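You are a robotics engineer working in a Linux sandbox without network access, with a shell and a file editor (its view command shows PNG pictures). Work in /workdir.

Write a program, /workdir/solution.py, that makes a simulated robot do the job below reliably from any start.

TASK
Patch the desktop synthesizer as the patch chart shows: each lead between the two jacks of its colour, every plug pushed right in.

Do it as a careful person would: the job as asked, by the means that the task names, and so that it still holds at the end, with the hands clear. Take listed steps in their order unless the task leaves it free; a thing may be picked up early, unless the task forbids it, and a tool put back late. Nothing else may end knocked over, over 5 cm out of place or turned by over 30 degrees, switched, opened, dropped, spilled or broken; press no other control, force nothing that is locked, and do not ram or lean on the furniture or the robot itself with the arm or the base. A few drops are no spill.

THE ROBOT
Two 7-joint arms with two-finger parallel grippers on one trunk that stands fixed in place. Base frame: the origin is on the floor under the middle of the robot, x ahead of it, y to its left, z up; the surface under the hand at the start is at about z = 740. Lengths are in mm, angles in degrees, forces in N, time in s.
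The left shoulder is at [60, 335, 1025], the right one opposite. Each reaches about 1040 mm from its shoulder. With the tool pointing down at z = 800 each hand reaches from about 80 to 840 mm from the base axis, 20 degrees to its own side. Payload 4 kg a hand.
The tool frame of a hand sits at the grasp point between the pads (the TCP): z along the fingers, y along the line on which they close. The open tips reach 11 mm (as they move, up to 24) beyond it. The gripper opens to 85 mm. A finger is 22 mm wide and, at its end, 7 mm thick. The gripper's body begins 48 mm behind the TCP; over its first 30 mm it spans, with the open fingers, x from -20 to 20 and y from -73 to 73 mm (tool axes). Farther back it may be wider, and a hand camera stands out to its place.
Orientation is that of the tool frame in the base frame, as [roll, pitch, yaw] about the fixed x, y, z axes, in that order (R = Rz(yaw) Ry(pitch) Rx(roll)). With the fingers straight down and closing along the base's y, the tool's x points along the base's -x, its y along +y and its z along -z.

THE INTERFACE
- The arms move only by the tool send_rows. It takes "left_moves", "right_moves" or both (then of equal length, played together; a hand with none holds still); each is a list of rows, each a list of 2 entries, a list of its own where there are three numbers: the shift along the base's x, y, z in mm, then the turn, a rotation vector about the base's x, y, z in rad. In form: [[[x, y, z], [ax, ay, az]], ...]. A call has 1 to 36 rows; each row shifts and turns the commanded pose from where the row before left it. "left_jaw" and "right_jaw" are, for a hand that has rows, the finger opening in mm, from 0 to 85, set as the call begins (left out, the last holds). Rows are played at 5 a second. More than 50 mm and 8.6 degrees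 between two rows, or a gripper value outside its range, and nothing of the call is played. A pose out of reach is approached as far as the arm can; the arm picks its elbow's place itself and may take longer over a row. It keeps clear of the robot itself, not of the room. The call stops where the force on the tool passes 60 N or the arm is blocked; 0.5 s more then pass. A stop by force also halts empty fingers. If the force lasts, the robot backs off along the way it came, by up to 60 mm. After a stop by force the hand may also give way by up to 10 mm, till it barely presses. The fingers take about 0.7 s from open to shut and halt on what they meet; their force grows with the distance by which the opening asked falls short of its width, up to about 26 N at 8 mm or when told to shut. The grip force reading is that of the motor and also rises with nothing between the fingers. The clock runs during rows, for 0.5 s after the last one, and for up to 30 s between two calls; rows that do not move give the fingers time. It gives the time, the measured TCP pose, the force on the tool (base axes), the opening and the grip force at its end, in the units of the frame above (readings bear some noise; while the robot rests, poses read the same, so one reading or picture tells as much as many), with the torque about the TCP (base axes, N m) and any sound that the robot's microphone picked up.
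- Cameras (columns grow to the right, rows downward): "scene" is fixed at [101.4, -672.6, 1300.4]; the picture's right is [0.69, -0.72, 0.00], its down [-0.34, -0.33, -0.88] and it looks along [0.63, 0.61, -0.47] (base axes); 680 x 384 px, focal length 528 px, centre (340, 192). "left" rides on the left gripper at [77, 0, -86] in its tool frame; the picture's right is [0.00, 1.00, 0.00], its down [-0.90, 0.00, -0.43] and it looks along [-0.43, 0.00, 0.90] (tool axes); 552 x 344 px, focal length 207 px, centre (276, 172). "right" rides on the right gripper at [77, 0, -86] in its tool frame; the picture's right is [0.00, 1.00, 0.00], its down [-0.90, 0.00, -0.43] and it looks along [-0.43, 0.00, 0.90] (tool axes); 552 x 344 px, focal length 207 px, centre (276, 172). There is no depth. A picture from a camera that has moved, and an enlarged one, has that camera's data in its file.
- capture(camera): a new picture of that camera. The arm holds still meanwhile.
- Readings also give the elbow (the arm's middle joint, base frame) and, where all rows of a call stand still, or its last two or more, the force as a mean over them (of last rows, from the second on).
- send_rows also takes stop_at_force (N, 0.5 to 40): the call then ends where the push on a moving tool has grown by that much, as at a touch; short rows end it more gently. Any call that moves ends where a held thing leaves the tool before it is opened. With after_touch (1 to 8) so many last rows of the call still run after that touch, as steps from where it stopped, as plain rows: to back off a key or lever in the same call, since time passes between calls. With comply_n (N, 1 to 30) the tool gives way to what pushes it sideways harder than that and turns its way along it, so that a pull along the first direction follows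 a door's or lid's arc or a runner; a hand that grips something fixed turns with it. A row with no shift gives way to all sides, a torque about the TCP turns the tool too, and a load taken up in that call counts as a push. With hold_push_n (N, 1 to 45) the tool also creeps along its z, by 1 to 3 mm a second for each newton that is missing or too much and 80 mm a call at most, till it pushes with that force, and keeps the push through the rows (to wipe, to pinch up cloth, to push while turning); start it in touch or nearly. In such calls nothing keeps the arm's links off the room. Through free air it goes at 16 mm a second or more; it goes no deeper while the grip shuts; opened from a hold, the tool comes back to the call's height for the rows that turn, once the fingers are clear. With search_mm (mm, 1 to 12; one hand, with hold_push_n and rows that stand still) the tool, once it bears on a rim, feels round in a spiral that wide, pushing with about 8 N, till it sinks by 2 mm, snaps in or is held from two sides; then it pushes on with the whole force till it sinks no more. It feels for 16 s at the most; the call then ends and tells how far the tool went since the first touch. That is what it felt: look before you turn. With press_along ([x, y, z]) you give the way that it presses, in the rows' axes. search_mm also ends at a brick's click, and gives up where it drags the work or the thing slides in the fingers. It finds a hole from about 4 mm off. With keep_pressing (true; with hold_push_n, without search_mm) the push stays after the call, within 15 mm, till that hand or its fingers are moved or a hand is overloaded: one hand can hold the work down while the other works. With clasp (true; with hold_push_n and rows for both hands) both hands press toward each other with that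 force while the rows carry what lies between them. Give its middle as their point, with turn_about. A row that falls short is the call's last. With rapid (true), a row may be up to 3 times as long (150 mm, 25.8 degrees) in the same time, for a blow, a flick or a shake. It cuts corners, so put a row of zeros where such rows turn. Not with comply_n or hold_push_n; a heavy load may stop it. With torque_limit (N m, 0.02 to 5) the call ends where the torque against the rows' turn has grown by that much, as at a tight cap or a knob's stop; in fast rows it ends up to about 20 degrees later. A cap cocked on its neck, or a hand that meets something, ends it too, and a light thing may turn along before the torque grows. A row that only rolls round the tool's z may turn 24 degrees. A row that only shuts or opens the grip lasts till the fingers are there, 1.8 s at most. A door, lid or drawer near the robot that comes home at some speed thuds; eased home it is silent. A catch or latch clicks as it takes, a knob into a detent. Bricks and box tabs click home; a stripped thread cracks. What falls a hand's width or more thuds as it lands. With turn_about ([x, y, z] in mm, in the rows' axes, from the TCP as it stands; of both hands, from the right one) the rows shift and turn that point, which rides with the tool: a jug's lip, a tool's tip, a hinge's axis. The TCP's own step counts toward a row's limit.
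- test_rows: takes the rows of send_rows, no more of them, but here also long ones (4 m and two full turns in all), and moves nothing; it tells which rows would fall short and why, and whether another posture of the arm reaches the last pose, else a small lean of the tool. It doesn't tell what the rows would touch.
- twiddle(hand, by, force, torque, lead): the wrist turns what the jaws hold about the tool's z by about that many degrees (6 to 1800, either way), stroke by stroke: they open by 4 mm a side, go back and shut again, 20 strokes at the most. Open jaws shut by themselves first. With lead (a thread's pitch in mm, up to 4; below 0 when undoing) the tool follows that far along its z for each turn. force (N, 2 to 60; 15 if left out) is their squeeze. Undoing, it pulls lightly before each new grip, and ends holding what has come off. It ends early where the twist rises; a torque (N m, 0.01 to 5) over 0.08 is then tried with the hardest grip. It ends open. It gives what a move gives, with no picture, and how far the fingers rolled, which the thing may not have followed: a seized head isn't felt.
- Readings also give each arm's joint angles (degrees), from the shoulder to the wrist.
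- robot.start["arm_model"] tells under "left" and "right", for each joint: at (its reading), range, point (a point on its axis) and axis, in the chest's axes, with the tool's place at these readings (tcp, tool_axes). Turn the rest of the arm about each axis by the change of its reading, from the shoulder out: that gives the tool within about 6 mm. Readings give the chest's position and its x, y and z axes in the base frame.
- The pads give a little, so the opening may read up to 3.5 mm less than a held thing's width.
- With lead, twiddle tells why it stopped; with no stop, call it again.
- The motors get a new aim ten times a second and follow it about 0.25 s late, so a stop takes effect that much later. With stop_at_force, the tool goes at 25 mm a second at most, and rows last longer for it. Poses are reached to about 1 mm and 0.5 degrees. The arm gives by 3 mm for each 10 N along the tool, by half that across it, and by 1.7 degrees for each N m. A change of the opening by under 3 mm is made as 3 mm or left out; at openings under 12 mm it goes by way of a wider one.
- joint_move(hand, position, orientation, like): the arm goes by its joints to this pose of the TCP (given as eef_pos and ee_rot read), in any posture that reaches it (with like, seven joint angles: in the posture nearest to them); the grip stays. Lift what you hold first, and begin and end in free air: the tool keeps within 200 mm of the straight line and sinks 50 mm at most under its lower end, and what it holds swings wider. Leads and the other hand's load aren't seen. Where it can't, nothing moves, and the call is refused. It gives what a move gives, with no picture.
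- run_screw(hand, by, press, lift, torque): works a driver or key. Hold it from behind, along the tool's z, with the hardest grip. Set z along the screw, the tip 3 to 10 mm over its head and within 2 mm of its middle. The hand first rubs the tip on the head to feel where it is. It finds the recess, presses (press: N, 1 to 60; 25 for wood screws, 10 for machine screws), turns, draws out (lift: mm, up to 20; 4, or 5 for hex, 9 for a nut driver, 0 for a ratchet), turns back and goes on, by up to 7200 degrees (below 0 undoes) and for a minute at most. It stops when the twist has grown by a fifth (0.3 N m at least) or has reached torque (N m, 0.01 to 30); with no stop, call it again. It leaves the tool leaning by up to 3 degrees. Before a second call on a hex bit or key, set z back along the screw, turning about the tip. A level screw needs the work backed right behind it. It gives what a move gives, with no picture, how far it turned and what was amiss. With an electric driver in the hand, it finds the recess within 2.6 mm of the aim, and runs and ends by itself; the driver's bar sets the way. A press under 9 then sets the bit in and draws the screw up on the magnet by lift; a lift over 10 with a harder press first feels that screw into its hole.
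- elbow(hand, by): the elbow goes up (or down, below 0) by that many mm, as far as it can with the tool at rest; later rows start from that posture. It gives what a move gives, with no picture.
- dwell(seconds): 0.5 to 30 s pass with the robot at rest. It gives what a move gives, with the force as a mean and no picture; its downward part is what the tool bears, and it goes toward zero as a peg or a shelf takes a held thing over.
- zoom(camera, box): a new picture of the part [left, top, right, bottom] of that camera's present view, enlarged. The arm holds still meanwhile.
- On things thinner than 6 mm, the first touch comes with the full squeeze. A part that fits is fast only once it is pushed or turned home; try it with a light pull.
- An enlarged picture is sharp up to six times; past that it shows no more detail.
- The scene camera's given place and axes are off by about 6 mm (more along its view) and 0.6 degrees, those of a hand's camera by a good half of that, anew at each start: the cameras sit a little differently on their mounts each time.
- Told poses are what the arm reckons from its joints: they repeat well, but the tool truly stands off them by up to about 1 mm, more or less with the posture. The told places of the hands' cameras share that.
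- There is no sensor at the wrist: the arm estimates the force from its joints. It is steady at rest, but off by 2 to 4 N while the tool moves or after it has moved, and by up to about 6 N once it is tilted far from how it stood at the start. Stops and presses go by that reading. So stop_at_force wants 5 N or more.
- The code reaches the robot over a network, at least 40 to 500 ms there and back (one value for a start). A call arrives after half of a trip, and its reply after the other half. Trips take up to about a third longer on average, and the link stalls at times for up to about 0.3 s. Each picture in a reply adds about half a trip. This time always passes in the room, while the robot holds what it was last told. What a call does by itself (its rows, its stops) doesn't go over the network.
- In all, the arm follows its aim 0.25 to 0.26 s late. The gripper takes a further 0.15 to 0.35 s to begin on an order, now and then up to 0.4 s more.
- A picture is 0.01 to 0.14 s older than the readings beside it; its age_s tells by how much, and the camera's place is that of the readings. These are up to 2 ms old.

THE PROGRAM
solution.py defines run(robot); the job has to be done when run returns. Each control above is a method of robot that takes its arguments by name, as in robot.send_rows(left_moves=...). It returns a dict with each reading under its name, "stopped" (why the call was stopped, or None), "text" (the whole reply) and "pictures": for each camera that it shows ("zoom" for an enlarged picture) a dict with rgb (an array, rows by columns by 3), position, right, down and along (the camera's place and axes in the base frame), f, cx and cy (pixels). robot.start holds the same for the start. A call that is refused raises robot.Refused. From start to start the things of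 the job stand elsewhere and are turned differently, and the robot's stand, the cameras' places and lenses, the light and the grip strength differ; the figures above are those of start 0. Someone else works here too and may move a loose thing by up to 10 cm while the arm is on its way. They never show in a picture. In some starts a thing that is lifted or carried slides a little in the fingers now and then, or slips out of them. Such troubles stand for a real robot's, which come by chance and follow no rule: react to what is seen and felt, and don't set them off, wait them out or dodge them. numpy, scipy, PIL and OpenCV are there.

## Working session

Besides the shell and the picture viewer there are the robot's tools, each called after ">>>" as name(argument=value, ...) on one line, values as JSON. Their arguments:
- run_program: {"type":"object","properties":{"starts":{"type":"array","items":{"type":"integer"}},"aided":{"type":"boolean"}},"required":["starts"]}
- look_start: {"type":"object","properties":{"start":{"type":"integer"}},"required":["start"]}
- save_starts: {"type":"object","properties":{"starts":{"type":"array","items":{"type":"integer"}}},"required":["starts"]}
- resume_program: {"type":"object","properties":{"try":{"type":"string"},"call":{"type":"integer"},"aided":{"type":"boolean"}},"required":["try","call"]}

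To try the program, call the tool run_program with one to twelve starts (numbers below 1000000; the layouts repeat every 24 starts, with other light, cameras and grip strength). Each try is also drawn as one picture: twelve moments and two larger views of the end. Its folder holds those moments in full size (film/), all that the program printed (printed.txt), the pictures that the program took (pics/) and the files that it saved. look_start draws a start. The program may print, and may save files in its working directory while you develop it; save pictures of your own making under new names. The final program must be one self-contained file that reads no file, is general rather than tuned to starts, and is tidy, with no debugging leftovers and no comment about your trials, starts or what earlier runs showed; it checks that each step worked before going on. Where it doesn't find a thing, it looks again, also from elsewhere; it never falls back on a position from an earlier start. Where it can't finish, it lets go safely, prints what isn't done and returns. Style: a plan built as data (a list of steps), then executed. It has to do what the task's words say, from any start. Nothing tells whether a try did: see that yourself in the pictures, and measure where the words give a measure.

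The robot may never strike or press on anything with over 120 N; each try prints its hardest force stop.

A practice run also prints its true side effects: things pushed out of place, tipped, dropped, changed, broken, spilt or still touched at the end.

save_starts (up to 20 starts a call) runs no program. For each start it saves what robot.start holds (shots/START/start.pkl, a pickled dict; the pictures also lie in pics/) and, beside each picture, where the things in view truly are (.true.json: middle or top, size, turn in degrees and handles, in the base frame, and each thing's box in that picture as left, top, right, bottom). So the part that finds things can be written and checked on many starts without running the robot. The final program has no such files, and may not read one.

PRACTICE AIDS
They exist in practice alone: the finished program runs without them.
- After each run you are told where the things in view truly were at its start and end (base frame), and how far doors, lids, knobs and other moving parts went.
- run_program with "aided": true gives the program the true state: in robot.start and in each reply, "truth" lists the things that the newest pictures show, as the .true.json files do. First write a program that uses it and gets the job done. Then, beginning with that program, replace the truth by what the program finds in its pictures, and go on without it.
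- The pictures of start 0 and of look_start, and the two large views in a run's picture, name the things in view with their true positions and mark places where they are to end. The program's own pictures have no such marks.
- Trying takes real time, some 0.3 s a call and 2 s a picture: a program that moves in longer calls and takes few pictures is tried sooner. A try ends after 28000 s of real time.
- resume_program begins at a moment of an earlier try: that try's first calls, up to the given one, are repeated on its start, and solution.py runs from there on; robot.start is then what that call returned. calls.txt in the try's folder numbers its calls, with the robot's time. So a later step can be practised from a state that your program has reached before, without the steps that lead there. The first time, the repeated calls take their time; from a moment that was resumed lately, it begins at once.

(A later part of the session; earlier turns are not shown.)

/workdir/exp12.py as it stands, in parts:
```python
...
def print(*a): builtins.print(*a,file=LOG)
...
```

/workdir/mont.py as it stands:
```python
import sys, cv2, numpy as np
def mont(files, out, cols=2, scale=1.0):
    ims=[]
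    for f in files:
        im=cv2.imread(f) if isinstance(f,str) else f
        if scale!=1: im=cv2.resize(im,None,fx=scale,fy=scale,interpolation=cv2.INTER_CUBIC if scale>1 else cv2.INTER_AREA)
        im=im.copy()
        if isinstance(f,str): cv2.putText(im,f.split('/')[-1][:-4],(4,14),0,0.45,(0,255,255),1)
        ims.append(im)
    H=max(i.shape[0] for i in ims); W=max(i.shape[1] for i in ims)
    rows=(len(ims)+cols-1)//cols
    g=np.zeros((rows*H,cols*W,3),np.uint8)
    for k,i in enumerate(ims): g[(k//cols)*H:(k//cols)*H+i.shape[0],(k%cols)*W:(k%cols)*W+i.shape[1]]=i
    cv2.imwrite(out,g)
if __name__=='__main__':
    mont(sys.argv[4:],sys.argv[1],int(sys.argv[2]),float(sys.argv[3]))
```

```bash
cd /workdir; cat s1_vision.py
```

```text
"""Patches the desktop synthesizer as its patch chart shows.

One hand lifts a lead by a plug, the other catches the plug that dangles, and each
pushes its plug into the jack that the chart marks with the lead's colour.
Lengths are in mm, angles in degrees, forces in N.
"""
from collections import Counter, namedtuple

import cv2
import numpy as np
from scipy.optimize import least_squares
from scipy.spatial.transform import Rotation, Slerp

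UP = np.array([0., 0., 1.])

# The synthesizer: jacks about its middle, front row first, each row from the left.
JACKS = np.array([[x, 157.5 - 35 * column, 0] for x in (-60, -12) for column in range(10)])
PANEL_OVER_BOARD, PANEL_OVER_TABLE = 46.0, 60.0
PANEL_GUESS = np.array([700., 80., 800.])

# A plug, measured from the middle of its body.
RADIUS, HALF_BODY, PIN = 6.0, 12.0, 14.0
TO_TIP = HALF_BODY + PIN

# The inner corner of an open fingertip on the camera's side, in the tool's axes.
OPEN_FINGERTIP = np.array([11., 41.4, 7.4])

# The chart: where it draws the jacks, on a sheet of 400 by 300, and its inks relative to the paper.
CHART_JACKS = np.array([[57.3 + 31.75 * column, v] for v in (178.5, 133) for column in range(10)])
INKS = {'white': (1.02, 1.04, 1.06), 'green': (.25, .68, .35), 'yellow': (1.01, .88, .22),
        'red': (.87, .26, .24), 'pink': (1.04, .64, .86), 'orange': (1.01, .56, .22),
        'purple': (.57, .34, .82), 'blue': (.24, .42, .89)}
UNUSED_JACK = (.58, .59, .58)

Plug = namedtuple('Plug', 'centre axis score')


# ---------------------------------------------------------------- geometry

def unit(v):
    v = np.asarray(v, float)
    return v / np.linalg.norm(v, axis=-1, keepdims=True)


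def ramp(x, low, high):
    return np.clip((x - low) / (high - low), 0, 1)


def about_z(angle):
    return Rotation.from_euler('z', angle, degrees=True).as_matrix()


def heading(angle):
    return about_z(angle)[:, 0]


def bearing(v):
    return float(np.degrees(np.arctan2(v[1], v[0])))


def grid(centre, yaw, half_x, half_y, step):
    """Level grid of points about a centre."""
    x, y = (np.arange(-round(h / step), round(h / step) + 1) * step for h in (half_x, half_y))
    local = np.stack(np.broadcast_arrays(x[:, None], y[None, :], 0.), -1)
    return np.asarray(centre) + local @ about_z(yaw).T


class View:
    """A picture with its camera, corrected by an error: shift and turn on its mount, shift of its hand."""

    def __init__(self, picture, hand, tool, error):
        self.rgb = picture['rgb'].astype(np.float32)
        self.hand, self.tool, self.f = hand, tool, picture['f']
        self.middle = np.array([picture['cx'], picture['cy']])
        self.told = (np.array(picture['position'], float),
                     np.stack([picture['right'], picture['down'], picture['along']], 1))
        self.correct(error)

    def correct(self, error):
        eye, axes = self.told
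        self.eye = eye + axes @ error[:3] + error[6:]
        self.axes = axes @ Rotation.from_rotvec(error[3:6], degrees=True).as_matrix()

    def project(self, points):
        q = (np.asarray(points) - self.eye) @ self.axes
        return self.middle + self.f * q[..., :2] / np.maximum(q[..., 2:], 1e-3)

    def rays(self, pixels):
        q = (np.asarray(pixels) - self.middle) / self.f
        return unit(np.concatenate([q, np.ones_like(q[..., :1])], -1) @ self.axes.T)

    def sample(self, points, image=None):
        """The picture's values at these places; NaN outside it."""
        image = self.rgb if image is None else image
        pixels = np.clip(self.project(points) - 0.5, -9, 9999).astype(np.float32)
        count = pixels[..., 0].size
        block = np.resize(pixels, (-(-count // 1024), 1024, 2))
        values = cv2.remap(image, block, None, cv2.INTER_LINEAR, borderValue=(np.nan,) * 4)
        return values.reshape(-1, image.shape[2])[:count].reshape(*pixels.shape[:-1], -1)


# ---------------------------------------------------------------- the synthesizer

def find_panel(views):
    """Rough middle and yaw of a dark panel between two red cheeks, or None."""
    best, pose = 1.3, None
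    for yaw in range(-14, 15, 2):
        points = grid(PANEL_GUESS, yaw, 260, 480, 2.)
        red, dark = [], []
        for view in views:
            rgb = view.sample(points)
            light = rgb.sum(-1) + 10
            red.append(ramp(rgb[..., 0] / light, 0.45, 0.55))
            dark.append(ramp(light / np.nanpercentile(light, 90), 0.75, 0.6)
                        * ramp(np.ptp(rgb, axis=-1) / (rgb.max(-1) + 5), 0.5, 0.4))
        red, dark = (np.nan_to_num(np.fmax.reduce(np.array(m))) for m in (red, dark))
        cheek = cv2.blur(red, (4, 94)) - 0.5 * cv2.blur(red, (4, 120))
        score = 2 * np.minimum(np.roll(cheek, 92, 1), np.roll(cheek, -92, 1)) + cv2.blur(dark, (176, 94))
        if score.max() > best:
            best, pose = score.max(), (points[np.unravel_index(score.argmax(), score.shape)], yaw)
    return pose


def jack_response(view, points, step):
    """How much each point of a grid looks like a dark hole in a nut."""
    r = np.hypot(*np.mgrid[-8:8.01:step, -8:8.01:step])
    ring = (ramp(r, 1.5, 2.3) * (1 - 0.65 * ramp(r, 5.1, 5.9))).astype(np.float32)
    grey = np.sqrt(view.sample(points).sum(-1))
    smooth = cv2.GaussianBlur(np.nan_to_num(grey), (0, 0), 0.5 / step)
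    response = np.pad(cv2.matchTemplate(smooth, ring, cv2.TM_CCOEFF_NORMED), len(ring) // 2)
    response[cv2.dilate(np.isnan(grey).astype(np.uint8), np.ones_like(ring, np.uint8)) > 0] = 0
    return response


def find_jack_rows(views, centre, yaw, empty):
    """Middle and yaw at which the empty jacks fit the pictures, or None."""
    points = grid(centre, yaw, 110, 200, 0.5)
    response = np.max([jack_response(view, points, 0.5) for view in views], 0)
    response = np.clip(cv2.dilate(response, np.ones((7, 7), np.uint8)), 0, 1) ** 2
    dx, dy = np.mgrid[-25:25.1, -14:14.1]
    best, pose = 0.3, None
    for turn in np.arange(-4, 4.1, 0.5):
        jacks = JACKS[empty] @ about_z(turn).T
        i = np.rint((dx[..., None] + jacks[:, 0] + 110) * 2).astype(int)
        j = np.rint((dy[..., None] + jacks[:, 1] + 200) * 2).astype(int)
        score = cv2.blur(response[i, j].mean(-1), (3, 3))
        k = np.unravel_index(score.argmax(), score.shape)
        if score[k] > best:
            best, pose = score[k], (centre + about_z(yaw) @ [dx[k], dy[k], 0], yaw + turn)
    return pose


def spot_jacks(view, jacks, within):
    """The empty jacks that show near where they are expected: {number: place}."""
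    found = {}
    for number, jack in enumerate(jacks):
        if unit(view.eye - jack)[2] < 0.4:
            continue
        points = grid(jack, 0, 8 + within, 8 + within, 0.25)
        response = jack_response(view, points, 0.25)
        k = np.unravel_index(response.argmax(), response.shape)
        if response[k] > 0.72 and np.abs(points[k] - jack).max() < within - 0.5:
            found[number] = points[k]
    return found


def settle(views, centre, yaw, empty):
    """Middle and yaw refined on the empty jacks that show, or None where too few do."""
    expected = centre + JACKS @ about_z(yaw).T
    seen = [(number, place) for view in views for number, place in spot_jacks(view, expected, 4).items() if number in empty]
    note('settle', [n for n, _ in seen])  #dev
    if len({number for number, _ in seen}) < 3:
        return None
    numbers, places = map(list, zip(*seen))
    x = least_squares(lambda x: (x[:2] + (JACKS[numbers] @ about_z(x[2]).T - places)[:, :2]).ravel(),
                      [*centre[:2], yaw], loss='soft_l1').x
    return np.r_[x[:2], centre[2]], x[2]


def spot_fingertips(view):
    """Inner corners of the open fingertips, dark against the board: [(true place, pixel)]."""
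    position, axes = view.tool
    light = cv2.GaussianBlur(view.rgb.max(-1), (0, 0), 0.7)[..., None]
    y, z = np.mgrid[-12:12:0.2, -12:12:0.2]
    shifts = np.stack([0 * y, y, z], -1).reshape(-1, 1, 3)
    found = []
    for side in (1, -1):
        corner = OPEN_FINGERTIP * [1, side, 1]
        steps = []
        for along, outward in ((np.outer([1, 1.5, 2], [0, side, 0]), [0, 0, 0.45]),
                               (np.outer([3, 6, 9, 12, 15], [-1, 0, 0]), [0, -0.45 * side, 0])):
            outer, inner = (np.nan_to_num(view.sample(position + (corner + along + shifts + way) @ axes.T, light)[..., 0])
                            for way in (np.array(outward), -np.array(outward)))
            steps.append(((outer - inner) / (outer + inner + 20)).mean(-1))
        score = sum(steps) + np.minimum(*steps)
        if score.max() > 0.8:
            found.append((position + axes @ corner, view.project(position + axes @ (corner + shifts[score.argmax(), 0]))))
    return found


def adjust(views, finger_views, centre, yaw):
    """Fits the panel's pose and the errors of both cameras to the jacks and fingertips seen."""
    expected = centre + JACKS @ about_z(yaw).T
    seen = [spot_jacks(view, expected, 16) for view in views]
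    if any(sum(len(s) >= 4 for v, s in zip(views, seen) if v.hand == hand) < 2 for hand in ('left', 'right')):
        return None
    pixels = [view.project(np.reshape(list(s.values()), (-1, 3))) for view, s in zip(views, seen)]
    tips = [(view, place, pixel) for view in finger_views for place, pixel in spot_fingertips(view)]

    def off(view, places, pixel):
        distance = np.linalg.norm(places - view.eye, axis=-1, keepdims=True)
        error = ((view.project(places) - pixel) * distance / view.f / 0.25).ravel()
        return error / (1 + (error / 3) ** 2) ** 0.25

    def errors(x):
        return {'left': x[4:13], 'right': x[13:22]}

    def misfit(x):
        error = errors(x)
        jacks = x[:3] + JACKS @ about_z(x[3]).T
        terms = [own / np.repeat([2.5, 0.3, 0.8], 3) for own in error.values()]
        for view, numbers, pixel, slack in zip(views, seen, pixels, x[22:].reshape(-1, 6)):
            view.correct(error[view.hand] + np.r_[0, 0, 0, slack])
            terms += [slack / np.repeat([0.05, 0.25], 3), off(view, jacks[list(numbers)], pixel)]
        for view, place, pixel in tips:
            view.correct(error[view.hand])
            terms.append(off(view, place + error[view.hand][6:], pixel))
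        return np.concatenate(terms)

    x = least_squares(misfit, np.r_[centre, yaw, np.zeros(18 + 6 * len(views))]).x
    note('adjust', [len(s) for s in seen], len(tips), misfit(x)[-8:], x[:22], misfit(x).std())  #dev
    return (x[:3], x[3], errors(x)) if misfit(x).std() < 1.2 else None


# ---------------------------------------------------------------- the chart

def chart_corners(view):
    """Corners of the largest light sheet in a picture, top left to bottom right, or None."""
    light = cv2.threshold(cv2.GaussianBlur(view.rgb, (0, 0), 0.8).min(-1).astype(np.uint8), 0, 1, cv2.THRESH_OTSU)[1]
    for operation, size in ((cv2.MORPH_CLOSE, 5), (cv2.MORPH_OPEN, 25)):
        light = cv2.morphologyEx(light, operation, cv2.getStructuringElement(cv2.MORPH_ELLIPSE, (size, size)))
    shapes = cv2.findContours(light, cv2.RETR_EXTERNAL, cv2.CHAIN_APPROX_SIMPLE)[0]
    hull = cv2.convexHull(max(shapes, key=cv2.contourArea)) if shapes else []
    if len(hull) < 5 or cv2.contourArea(hull) < 8000:
        return None
    corners = cv2.approxPolyN(hull.astype(np.float32), 4).reshape(-1, 2)
    if len(corners) != 4:
        return None
    rays = view.rays(corners + 0.5)
    downward = np.argsort(-rays[:, 2] / rays[:, 0])
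    return corners[[k for edge in (downward[:2], downward[2:]) for k in sorted(edge, key=lambda k: -bearing(rays[k]))]]


def read_chart(view):
    """({colour: its two jacks}, the paper's colour), or None where the chart isn't clear."""
    corners = chart_corners(view)
    if corners is None:
        return None
    warp = cv2.getPerspectiveTransform(corners, np.float32([[0, 0], [400, 0], [0, 300], [400, 300]]))
    sheet = cv2.warpPerspective(view.rgb, warp, (400, 300))
    v, u = np.mgrid[:300, :400]
    terms = np.stack([np.ones_like(u), u, v, u * u, u * v, v * v], -1).astype(float)
    paper = margin = (abs(u - 200) > 168) | (abs(v - 120) > 94)
    for _ in range(12):
        white = np.maximum(terms @ np.linalg.lstsq(terms[paper], sheet[paper], rcond=None)[0], 1)
        paper = margin & ((sheet / white).mean(-1) > 0.975) & ((sheet / white).min(-1) > 0.9)
    names, inks = [*INKS, None], np.array([*INKS.values(), UNUSED_JACK])
    distance = np.linalg.norm(cv2.blur(sheet / white, (7, 7))[:, :, None] - inks, axis=-1)
    share = np.tile(np.linspace(0, 1, 10), 2)[:, None]
    ends = np.stack(np.meshgrid(*[np.arange(-10, 11, 2)] * 4), -1).reshape(-1, 1, 4)
    u, v = np.rint(CHART_JACKS + ends[..., :2] * (1 - share) + ends[..., 2:] * share).astype(int).transpose(2, 0, 1)
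    best = distance.min(-1)[v, u].mean(-1).argmin()
    patch = {}
    for number, marker in enumerate(distance[v[best], u[best]]):
        if marker.min() > 0.3:
            return None
        patch.setdefault(names[marker.argmin()], []).append(number)
    patch.pop(None, None)
    complete = patch and all(len(pair) == 2 for pair in patch.values())
    return (patch, np.median(white, (0, 1))) if complete else None


# ---------------------------------------------------------------- plugs

# Outline of a plug as (along the pin, across): body sides, strain relief, front rim, rear rim.
SIDES = np.array([(s, k * r) for s, r in [(10, 6), (6, 6), (2, 6), (-2, 6), (-6, 6), (-10, 6), (-15, 3.7), (-18, 3.2)]
                  for k in (-1, 1)])
RIMS = np.array([(12, -4), (12, -1.5), (12, 1.5), (12, 4), (-12, -5.1), (-12, 5.1)])
CORE = np.array([(s, x) for s in (-9, -3, 3, 9) for x in (-3, 0, 3)])
PARTS = np.array([0, 1] * 6 + [3, 4] * 2 + [2] * 4 + [3, 4])[:, None] == np.arange(5)


def chroma(rgb):
    r, g, b = np.moveaxis(np.asarray(rgb), -1, 0)
    return ((r - g) / 2 ** .5 + 1j * (r + g - 2 * b) / 6 ** .5) / (r + g + b + 0.03)


def colour_map(view, colour, paper):
    """Per pixel: two chroma values, the lightness, and the likeness to a lead's colour."""
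    rgb = cv2.GaussianBlur(view.rgb, (0, 0), 0.8) / paper
    tint, light = chroma(rgb), rgb.mean(-1)
    if colour == 'white':
        like = ramp(abs(tint), 0.075, 0.04) * ramp(light, 0.2, 0.45)
    else:
        q = tint / chroma(INKS[colour])
        like = ramp(abs(np.angle(q)), 0.40, 0.22) * ramp(abs(q), 0.38, 0.6) * ramp(rgb.max(-1), 0.03, 0.08)
    return np.dstack([tint.real, tint.imag, 0.12 * np.log(light + 0.05), like]).astype(np.float32)


def outline(eye, centre, axis, gap):
    """Points in a plug's body, just inside its outline and just outside, as seen from the eye."""
    centre, axis = centre[..., None, :], axis[..., None, :]
    sight = unit(centre - eye)
    across = unit(np.cross(axis, sight))
    ahead, depth = np.cross(sight, across), np.cross(across, axis)
    depth = depth * np.sign(np.sum(depth * ahead, -1, keepdims=True))

    def place(table):
        return centre + table[:, :1] * axis + table[:, 1:] * across

    end = np.sign(RIMS[:, :1])
    edge = np.concatenate([place(SIDES), place(RIMS) + end * depth * np.sqrt(RADIUS ** 2 - RIMS[:, 1:] ** 2)], -2)
    outward = np.concatenate([np.sign(SIDES[:, 1:]) * across, end * ahead], -2)
    return place(CORE), edge - gap * outward, edge + gap * outward


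def plug_score(maps, centre, axis, gap):
    """How well plugs at these poses explain the pictures, about 0.5 to 0.8 for a true one."""
    total = 0
    for view, image in maps:
        core, inner, outer = (view.sample(points, image) for points in outline(view.eye, centre, axis, gap))
        own = core[..., :3].mean(-2, keepdims=True)
        step = np.linalg.norm(outer[..., :3] - own, axis=-1) - np.linalg.norm(inner[..., :3] - own, axis=-1)
        parts = np.nan_to_num(step / (abs(step) + 0.04)) @ (PARTS / PARTS.sum(0))
        total = total + np.nan_to_num(core[..., 3]).mean(-1) * (0.6 * parts.mean(-1) + 0.4 * parts.min(-1))
    return total / len(maps)


def fit_plug(maps, centre, axis, shifts, tilts):
    """Refines a plug's pose; shifts and tilts span how far off its centre and axis may be."""
    shifts, tilts = np.reshape(shifts, (-1, 3)), np.reshape(tilts, (-1, 3))
    rng, k = np.random.default_rng(0), len(shifts)
    mean = np.zeros(k + len(tilts))
    spread = np.eye(len(mean))
    for gap in np.geomspace(2.0, 0.6, 9):
        x = rng.multivariate_normal(mean, spread, 400)
        score = plug_score(maps, centre + x[:, :k] @ shifts, unit(axis + x[:, k:] @ tilts), gap)
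        best = x[np.argsort(-score)[:40]]
        mean, spread = best.mean(0), 1.5 * np.cov(best.T).reshape(spread.shape) + 0.05 * spread
    centre, axis = centre + mean[:k] @ shifts, unit(axis + mean[k:] @ tilts)
    return Plug(centre, axis, float(plug_score(maps, centre, axis, 1.5)))


def lying_plugs(maps, centre, half_x, half_y):
    """Plugs that lie level at the height of this centre and near it, the clearest first."""
    view, image = maps[0]
    points = grid(centre, 0, half_x, half_y, 1.5)
    like = np.nan_to_num(view.sample(points, image)[..., 3])
    x, y = np.mgrid[-18:19, -18:19] * 1.5
    angles, responses = np.arange(0, 360, 15), []
    for angle in angles:
        c, s, _ = heading(angle)
        along, across = x * c + y * s, abs(y * c - x * s)
        inside = (abs(along) < 12) & (across < 5.5) | (along <= -12) & (along > -22) & (across < 2.5)
        around = ((abs(along + 1) < 21) & (across < 11) & ~((abs(along) < 14) & (across < 7.5))
                  & ~((along < 0) & (across < 5)))
        responses.append(cv2.filter2D(like, -1, (inside / inside.sum() - around / around.sum()).astype(np.float32)))
    response, turn, found = np.max(responses, 0), np.argmax(responses, 0), []
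    for _ in range(5):
        k = np.unravel_index(response.argmax(), response.shape)
        if response[k] < 0.3:
            break
        response[np.linalg.norm(points - points[k], axis=-1) < 11] = 0
        axis = heading(angles[turn[k]])
        plug = max((fit_plug(maps, points[k], way * axis, 2 * np.eye(3)[:2], 0.15 * np.cross(UP, axis))
                    for way in (1, -1)), key=lambda p: p.score)
        if plug.score > 0.3 and all(np.linalg.norm(plug.centre - p.centre) > 10 for p in found):
            found.append(plug)
    return sorted(found, key=lambda p: -p.score)


def rim_height(view, jack):
    """How far the plug in a jack stands out, by the light rim round its top; None where no rim shows."""
    light = np.log(view.rgb.sum(-1, keepdims=True) + 10)
    arc = np.array([heading(bearing(view.eye - jack) + angle) for angle in range(-50, 51, 10)])
    outs = np.arange(-4, 10, 0.1)
    rim, below = (view.sample(jack + radius * arc + (2 * HALF_BODY - down + outs[:, None, None]) * UP, light)[..., 0]
                  for radius, down in ((RADIUS - 0.7, 0.1), (RADIUS - 0.1, 1.8)))
    step = np.percentile(np.nan_to_num(rim - below), 35, axis=1)
    return float(outs[step.argmax()]) if step.max() > 0.55 else None


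def hanging_plug(maps, guess):
    """The plug that hangs pin down near the guess."""
    level, upright = np.arange(-80, 81, 4.), np.arange(-48, 49, 4.)
    points = guess + np.stack(np.meshgrid(level, level, upright), -1).reshape(-1, 3)
    like = sum(np.nan_to_num(view.sample(points, image)[:, 3]) for view, image in maps)
    points = points[np.argsort(-like)[:6000]]
    score = plug_score(maps, points, np.tile(-UP, (len(points), 1)), 3.)
    return fit_plug(maps, points[score.argmax()], -UP, 2.5 * np.eye(3), 0.06 * np.eye(3)[:2])
```

```bash
cd /workdir; grep -n "chart" runs/036_start137/log.txt; python3 dv.py 036_start137 3 1 2:8; cat sm.sh; cat dv.py
```

```text
7:===== read_the_chart
13:chart [{'green': [0, 14], 'yellow': [1, 12], 'red': [2, 16], 'white': [3, 10], 'orange': [4, 17], 'purple': [5, 19], 'blue': [6, 18], 'pink': [9, 13]}] {'right': array([191.9 , 174.09, 157.14])}
18:chart [{'green': [0, 14], 'yellow': [1, 12], 'red': [2, 16], 'white': [3, 10], 'orange': [4, 17], 'purple': [5, 19], 'blue': [6, 18], 'pink': [9, 13]}, {'green': [0, 14], 'yellow': [1, 12], 'red': [2, 16], 'white': [3, 10], 'orange': [4, 17], 'purple': [5, 19], 'blue': [6, 18], 'pink': [9, 13]}] {'right': array([194.67, 176.62, 159.47])}
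23:chart [{'green': [0, 14], 'yellow': [1, 12], 'red': [2, 16], 'white': [3, 10], 'orange': [4, 17], 'purple': [5, 19], 'blue': [6, 18], 'pink': [9, 13]}, {'green': [0, 14], 'yellow': [1, 12], 'red': [2, 16], 'white': [3, 10], 'orange': [4, 17], 'purple': [5, 19], 'blue': [6, 18], 'pink': [9, 13]}, {'green': [0, 14], 'yellow': [1, 12], 'red': [2, 16], 'white': [3, 10], 'orange': [4, 17], 'purple': [5, 19], 'blue': [6, 18], 'pink': [9, 13]}] {'right': array([198.25, 179.87, 162.5 ])}
24:SETBACK the chart could not be read
#!/bin/bash
for r in runs/$1*; do echo -n "${r#runs/}: "; grep -h "^SAY\|^SETBACK" $r/log.txt | sed 's/^SAY//; s/^SETBACK.*fingers/[LOST]/; s/^SETBACK.*was sent/[STUCK]/; s/^SETBACK.*no longer.*/[GONE]/; s/^SETBACK.*at rest/[NOHANG]/; s/^SETBACK.*its jack/[NOHOLE]/' | tr '\n' ' ' | sed 's/  */ /g' | cut -c1-${2:-1100}; echo; done
import os,sys,pickle,cv2,numpy as np
_d=os.getcwd(); os.chdir('/workdir/v'); sys.path.insert(0,'/workdir')
import solution as S
os.chdir(_d)
from mont import mont
def views(run):
    out=[]
    with open(f'/workdir/runs/{run}/views.pkl','rb') as f:
        while True:
            try: e=pickle.load(f)
            except EOFError: break
            pic=dict(e['pic'],rgb=cv2.imdecode(e['png'],1))
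            v=S.View(pic,e['hand'],e['poses'][e['hand']],np.r_[e['mount'],0,0,0][:9]); v.e=e; v.n=len(out); out.append(v)
    return out
def bgr(v,gain=1.0):
    im=np.clip(v.rgb[:,:,::-1]*gain,0,255).astype(np.uint8).copy(); cv2.putText(im,f"{v.n} {v.hand} {v.e['step']}",(4,14),0,0.5,(0,255,255),1); return im
def papers(V):
    return {v.hand:r[1] for v in V[2:8] for r in [S.read_chart(v)] if r}
if __name__=='__main__':
    run,cols,scale=sys.argv[1],int(sys.argv[2]),float(sys.argv[3]); V=views(run)
    idx=[k for a in sys.argv[4:] for k in (range(*map(int,a.split(':'))) if ':' in a else [int(a)]) if k<len(V)]
    mont([bgr(V[k]) for k in idx],'/workdir/v/a.png',cols,scale)
```

View /workdir/v/a.png

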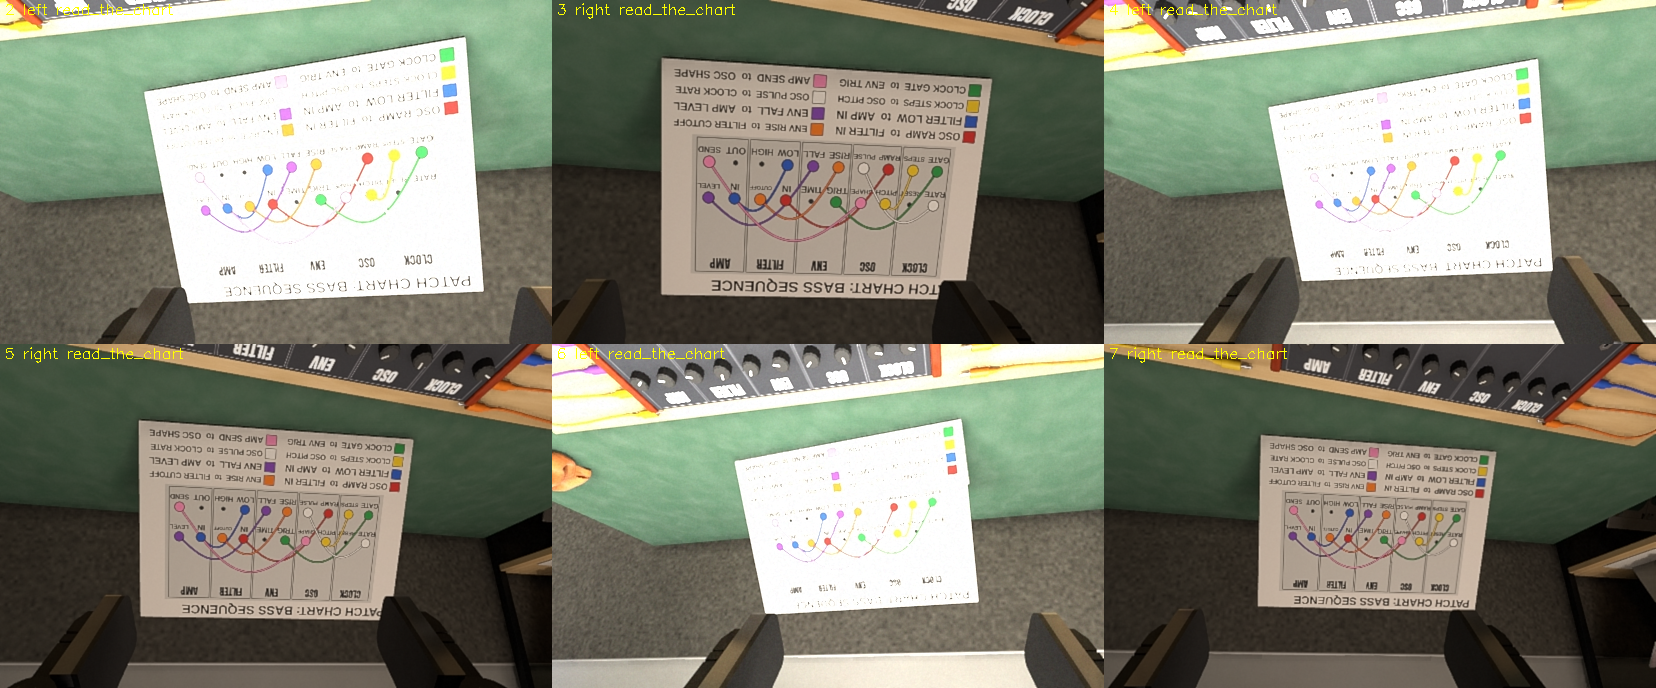

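```bash
cd /workdir; ls runs/036_start137 runs/036_start137/pics | head -40; python3 - <<'E'
import glob,re
for f in sorted(glob.glob('/workdir/runs/0*/log.txt')):
    for l in open(f):
        if l.startswith('chart'):
            last=l
            m=re.findall(r"'(left|right)': array\(\[([^\]]*)\]",l)
            print(f.split('/')[3],[(h[0],[round(float(x)) for x in v.split(',')]) for h,v in m]); break
E
```

```text
runs/036_start137:
calls.txt
film
film.png
log.txt
pics
printed.txt
solution.py
states.pkl
views.pkl

runs/036_start137/pics:
000_left.json
000_left.png
000_right.json
000_right.png
000_scene.json
000_scene.png
002_left.json
002_left.png
003_right.json
003_right.png
006_zoom.json
006_zoom.png
007_zoom.json
007_zoom.png
009_zoom.json
009_zoom.png
010_zoom.json
010_zoom.png
013_zoom.json
013_zoom.png
014_zoom.json
014_zoom.png
013_start0 []
013_start10 []
013_start27 []
013_start42 []
013_start61 []
013_start8 []
014_start0 [('l', [206, 187, 167]), ('r', [213, 200, 174])]
014_start10 [('l', [218, 207, 192]), ('r', [188, 186, 175])]
014_start27 [('l', [163, 162, 156]), ('r', [143, 152, 150])]
014_start8 [('l', [211, 199, 173]), ('r', [177, 165, 144])]
017_start0 [('l', [206, 187, 167]), ('r', [213, 200, 174])]
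017_start10 [('l', [201, 190, 176]), ('r', [184, 182, 171])]
017_start27 [('l', [163, 162, 155]), ('r', [143, 152, 150])]
017_start42 [('l', [213, 206, 189]), ('r', [212, 214, 197])]
017_start61 [('l', [198, 186, 166]), ('r', [183, 168, 152])]
017_start77 [('l', [194, 191, 184]), ('r', [200, 195, 184])]
017_start8 [('l', [211, 199, 173]), ('r', [177, 165, 144])]
017_start95 [('l', [158, 147, 133]), ('r', [172, 163, 147])]
022_start0 [('l', [206, 187, 167]), ('r', [213, 200, 174])]
022_start1 [('l', [182, 166, 148]), ('r', [194, 183, 165])]
023_start0 [('l', [206, 187, 167]), ('r', [213, 200, 174])]
023_start3 [('l', [203, 190, 173]), ('r', [175, 161, 143])]
023_start8 [('l', [211, 199, 173]), ('r', [177, 165, 144])]
024_start0 [('l', [206, 187, 167]), ('r', [213, 200, 174])]
024_start1 [('l', [182, 166, 148]), ('r', [194, 183, 165])]
024_start5 [('l', [184, 174, 153]), ('r', [180, 168, 147])]
024_start7 [('l', [216, 208, 196]), ('r', [231, 224, 208])]
025_start0 [('l', [206, 187, 167]), ('r', [213, 200, 174])]
025_start1 [('l', [182, 166, 148]), ('r', [194, 183, 165])]
025_start10 [('l', [202, 191, 177]), ('r', [184, 182, 171])]
025_start2 [('l', [207, 192, 175]), ('r', [207, 202, 190])]
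025_start3 [('l', [203, 191, 173]), ('r', [175, 162, 143])]
025_start32 [('l', [176, 179, 171]), ('r', [184, 178, 162])]
025_start4 [('l', [212, 196, 176]), ('r', [187, 173, 155])]
025_start5 [('l', [183, 173, 153]), ('r', [180, 168, 147])]
025_start7 [('l', [216, 208, 195]), ('r', [231, 225, 208])]
025_start8 [('l', [211, 199, 173]), ('r', [177, 165, 144])]
026_start10 [('l', [202, 191, 177]), ('r', [184, 182, 171])]
026_start27 [('l', [163, 162, 156]), ('r', [143, 152, 150])]
026_start61 [('l', [198, 186, 166]), ('r', [183, 168, 152])]
026_start8 [('l', [211, 199, 173]), ('r', [177, 165, 144])]
027_start0 [('l', [206, 187, 167]), ('r', [213, 200, 174])]
027_start10 [('l', [203, 192, 179]), ('r', [184, 182, 171])]
027_start17 [('l', [179, 175, 159]), ('r', [210, 200, 181])]
027_start22 [('l', [206, 192, 175]), ('r', [247, 233, 213])]
027_start27 [('l', [163, 162, 155]), ('r', [143, 152, 150])]
027_start32 [('l', [176, 179, 171]), ('r', [184, 178, 162])]
027_start5 [('l', [184, 174, 153]), ('r', [180, 168, 147])]
027_start61 [('l', [198, 186, 166]), ('r', [183, 168, 152])]
029_start100 [('l', [200, 182, 164]), ('r', [202, 191, 177])]
029_start101 [('l', [199, 188, 174]), ('r', [206, 196, 183])]
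029_start102 [('l', [189, 182, 178]), ('r', [235, 223, 210])]
029_start103 [('l', [198, 189, 172]), ('r', [218, 206, 191])]
029_start105 [('l', [176, 165, 149]), ('r', [189, 180, 167])]
029_start106 [('l', [213, 208, 197]), ('r', [194, 196, 192])]
029_start96 [('l', [219, 212, 202]), ('r', [200, 198, 193])]
029_start97 [('l', [224, 209, 191]), ('r', [221, 206, 185])]
029_start98 [('l', [214, 201, 177]), ('r', [202, 202, 186])]
029_start99 [('l', [188, 183, 177]), ('r', [225, 217, 204])]
035_start10 [('l', [201, 190, 176]), ('r', [184, 182, 171])]
035_start17 [('l', [179, 175, 160]), ('r', [214, 204, 186])]
035_start2 [('l', [207, 191, 174]), ('r', [206, 202, 190])]
035_start23 [('l', [221, 209, 187]), ('r', [212, 202, 185])]
035_start26 [('l', [190, 176, 156]), ('r', [211, 191, 176])]
035_start4 [('l', [212, 196, 176]), ('r', [187, 173, 155])]
035_start50 [('l', [210, 192, 164]), ('r', [207, 190, 165])]
035_start8 [('l', [211, 199, 173]), ('r', [177, 165, 144])]
035_start98 [('l', [214, 201, 177]), ('r', [202, 202, 186])]
036_start122 [('l', [202, 188, 170]), ('r', [200, 186, 168])]
036_start124 [('l', [218, 217, 209]), ('r', [196, 187, 174])]
036_start126 [('l', [204, 201, 191]), ('r', [213, 210, 199])]
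036_start128 [('l', [199, 185, 171]), ('r', [173, 164, 150])]
036_start131 [('l', [197, 191, 175]), ('r', [213, 194, 174])]
036_start132 [('l', [220, 207, 195]), ('r', [192, 184, 172])]
036_start133 [('l', [203, 209, 201]), ('r', [200, 198, 190])]
036_start134 [('l', [173, 165, 155]), ('r', [182, 173, 158])]
036_start135 [('l', [197, 185, 161]), ('r', [183, 168, 146])]
036_start137 [('r', [192, 174, 157])]
036_start143 [('l', [208, 195, 181]), ('r', [225, 215, 198])]
036_start146 [('l', [192, 179, 160]), ('r', [174, 164, 143])]
037_start122 [('l', [202, 188, 170]), ('r', [200, 186, 168])]
037_start124 [('l', [218, 217, 209]), ('r', [196, 187, 174])]
037_start126 [('l', [203, 201, 191]), ('r', [214, 210, 199])]
038_start122 [('l', [203, 188, 171]), ('r', [200, 186, 168])]
038_start124 [('l', [218, 217, 209]), ('r', [196, 187, 174])]
038_start126 [('l', [204, 201, 191]), ('r', [214, 210, 199])]
038_start128 [('l', [199, 185, 171]), ('r', [173, 164, 150])]
038_start132 [('l', [220, 208, 195]), ('r', [192, 184, 172])]
038_start133 [('l', [203, 209, 201]), ('r', [200, 198, 190])]
038_start135 [('l', [198, 185, 161]), ('r', [181, 166, 143])]
038_start143 [('l', [209, 195, 182]), ('r', [224, 214, 197])]
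039_start122 [('l', [202, 188, 170]), ('r', [200, 186, 168])]
039_start124 [('l', [217, 216, 208]), ('r', [196, 187, 174])]
039_start126 [('l', [204, 201, 191]), ('r', [214, 210, 199])]
039_start128 [('l', [199, 185, 171]), ('r', [173, 164, 150])]
039_start132 [('l', [220, 207, 195]), ('r', [192, 184, 172])]
039_start133 [('l', [203, 209, 201]), ('r', [200, 198, 190])]
039_start135 [('l', [197, 185, 161]), ('r', [183, 168, 146])]
039_start143 [('l', [209, 195, 181]), ('r', [224, 214, 197])]
```

```bash
cd /workdir; python3 - <<'E'
import cv2,glob
from mont import mont
fs=sorted(glob.glob('runs/036_start137/pics/*.png'))[:5]
print(fs)
mont([cv2.imread(f) for f in fs],'v/a.png',3,1)
E
ls shots | wc -l; ls shots
```

```text
['runs/036_start137/pics/000_left.png', 'runs/036_start137/pics/000_right.png', 'runs/036_start137/pics/000_scene.png', 'runs/036_start137/pics/002_left.png', 'runs/036_start137/pics/003_right.png']
24
0
1
10
11
12
13
14
15
16
17
18
19
2
20
21
22
23
3
4
5
6
7
8
9
```

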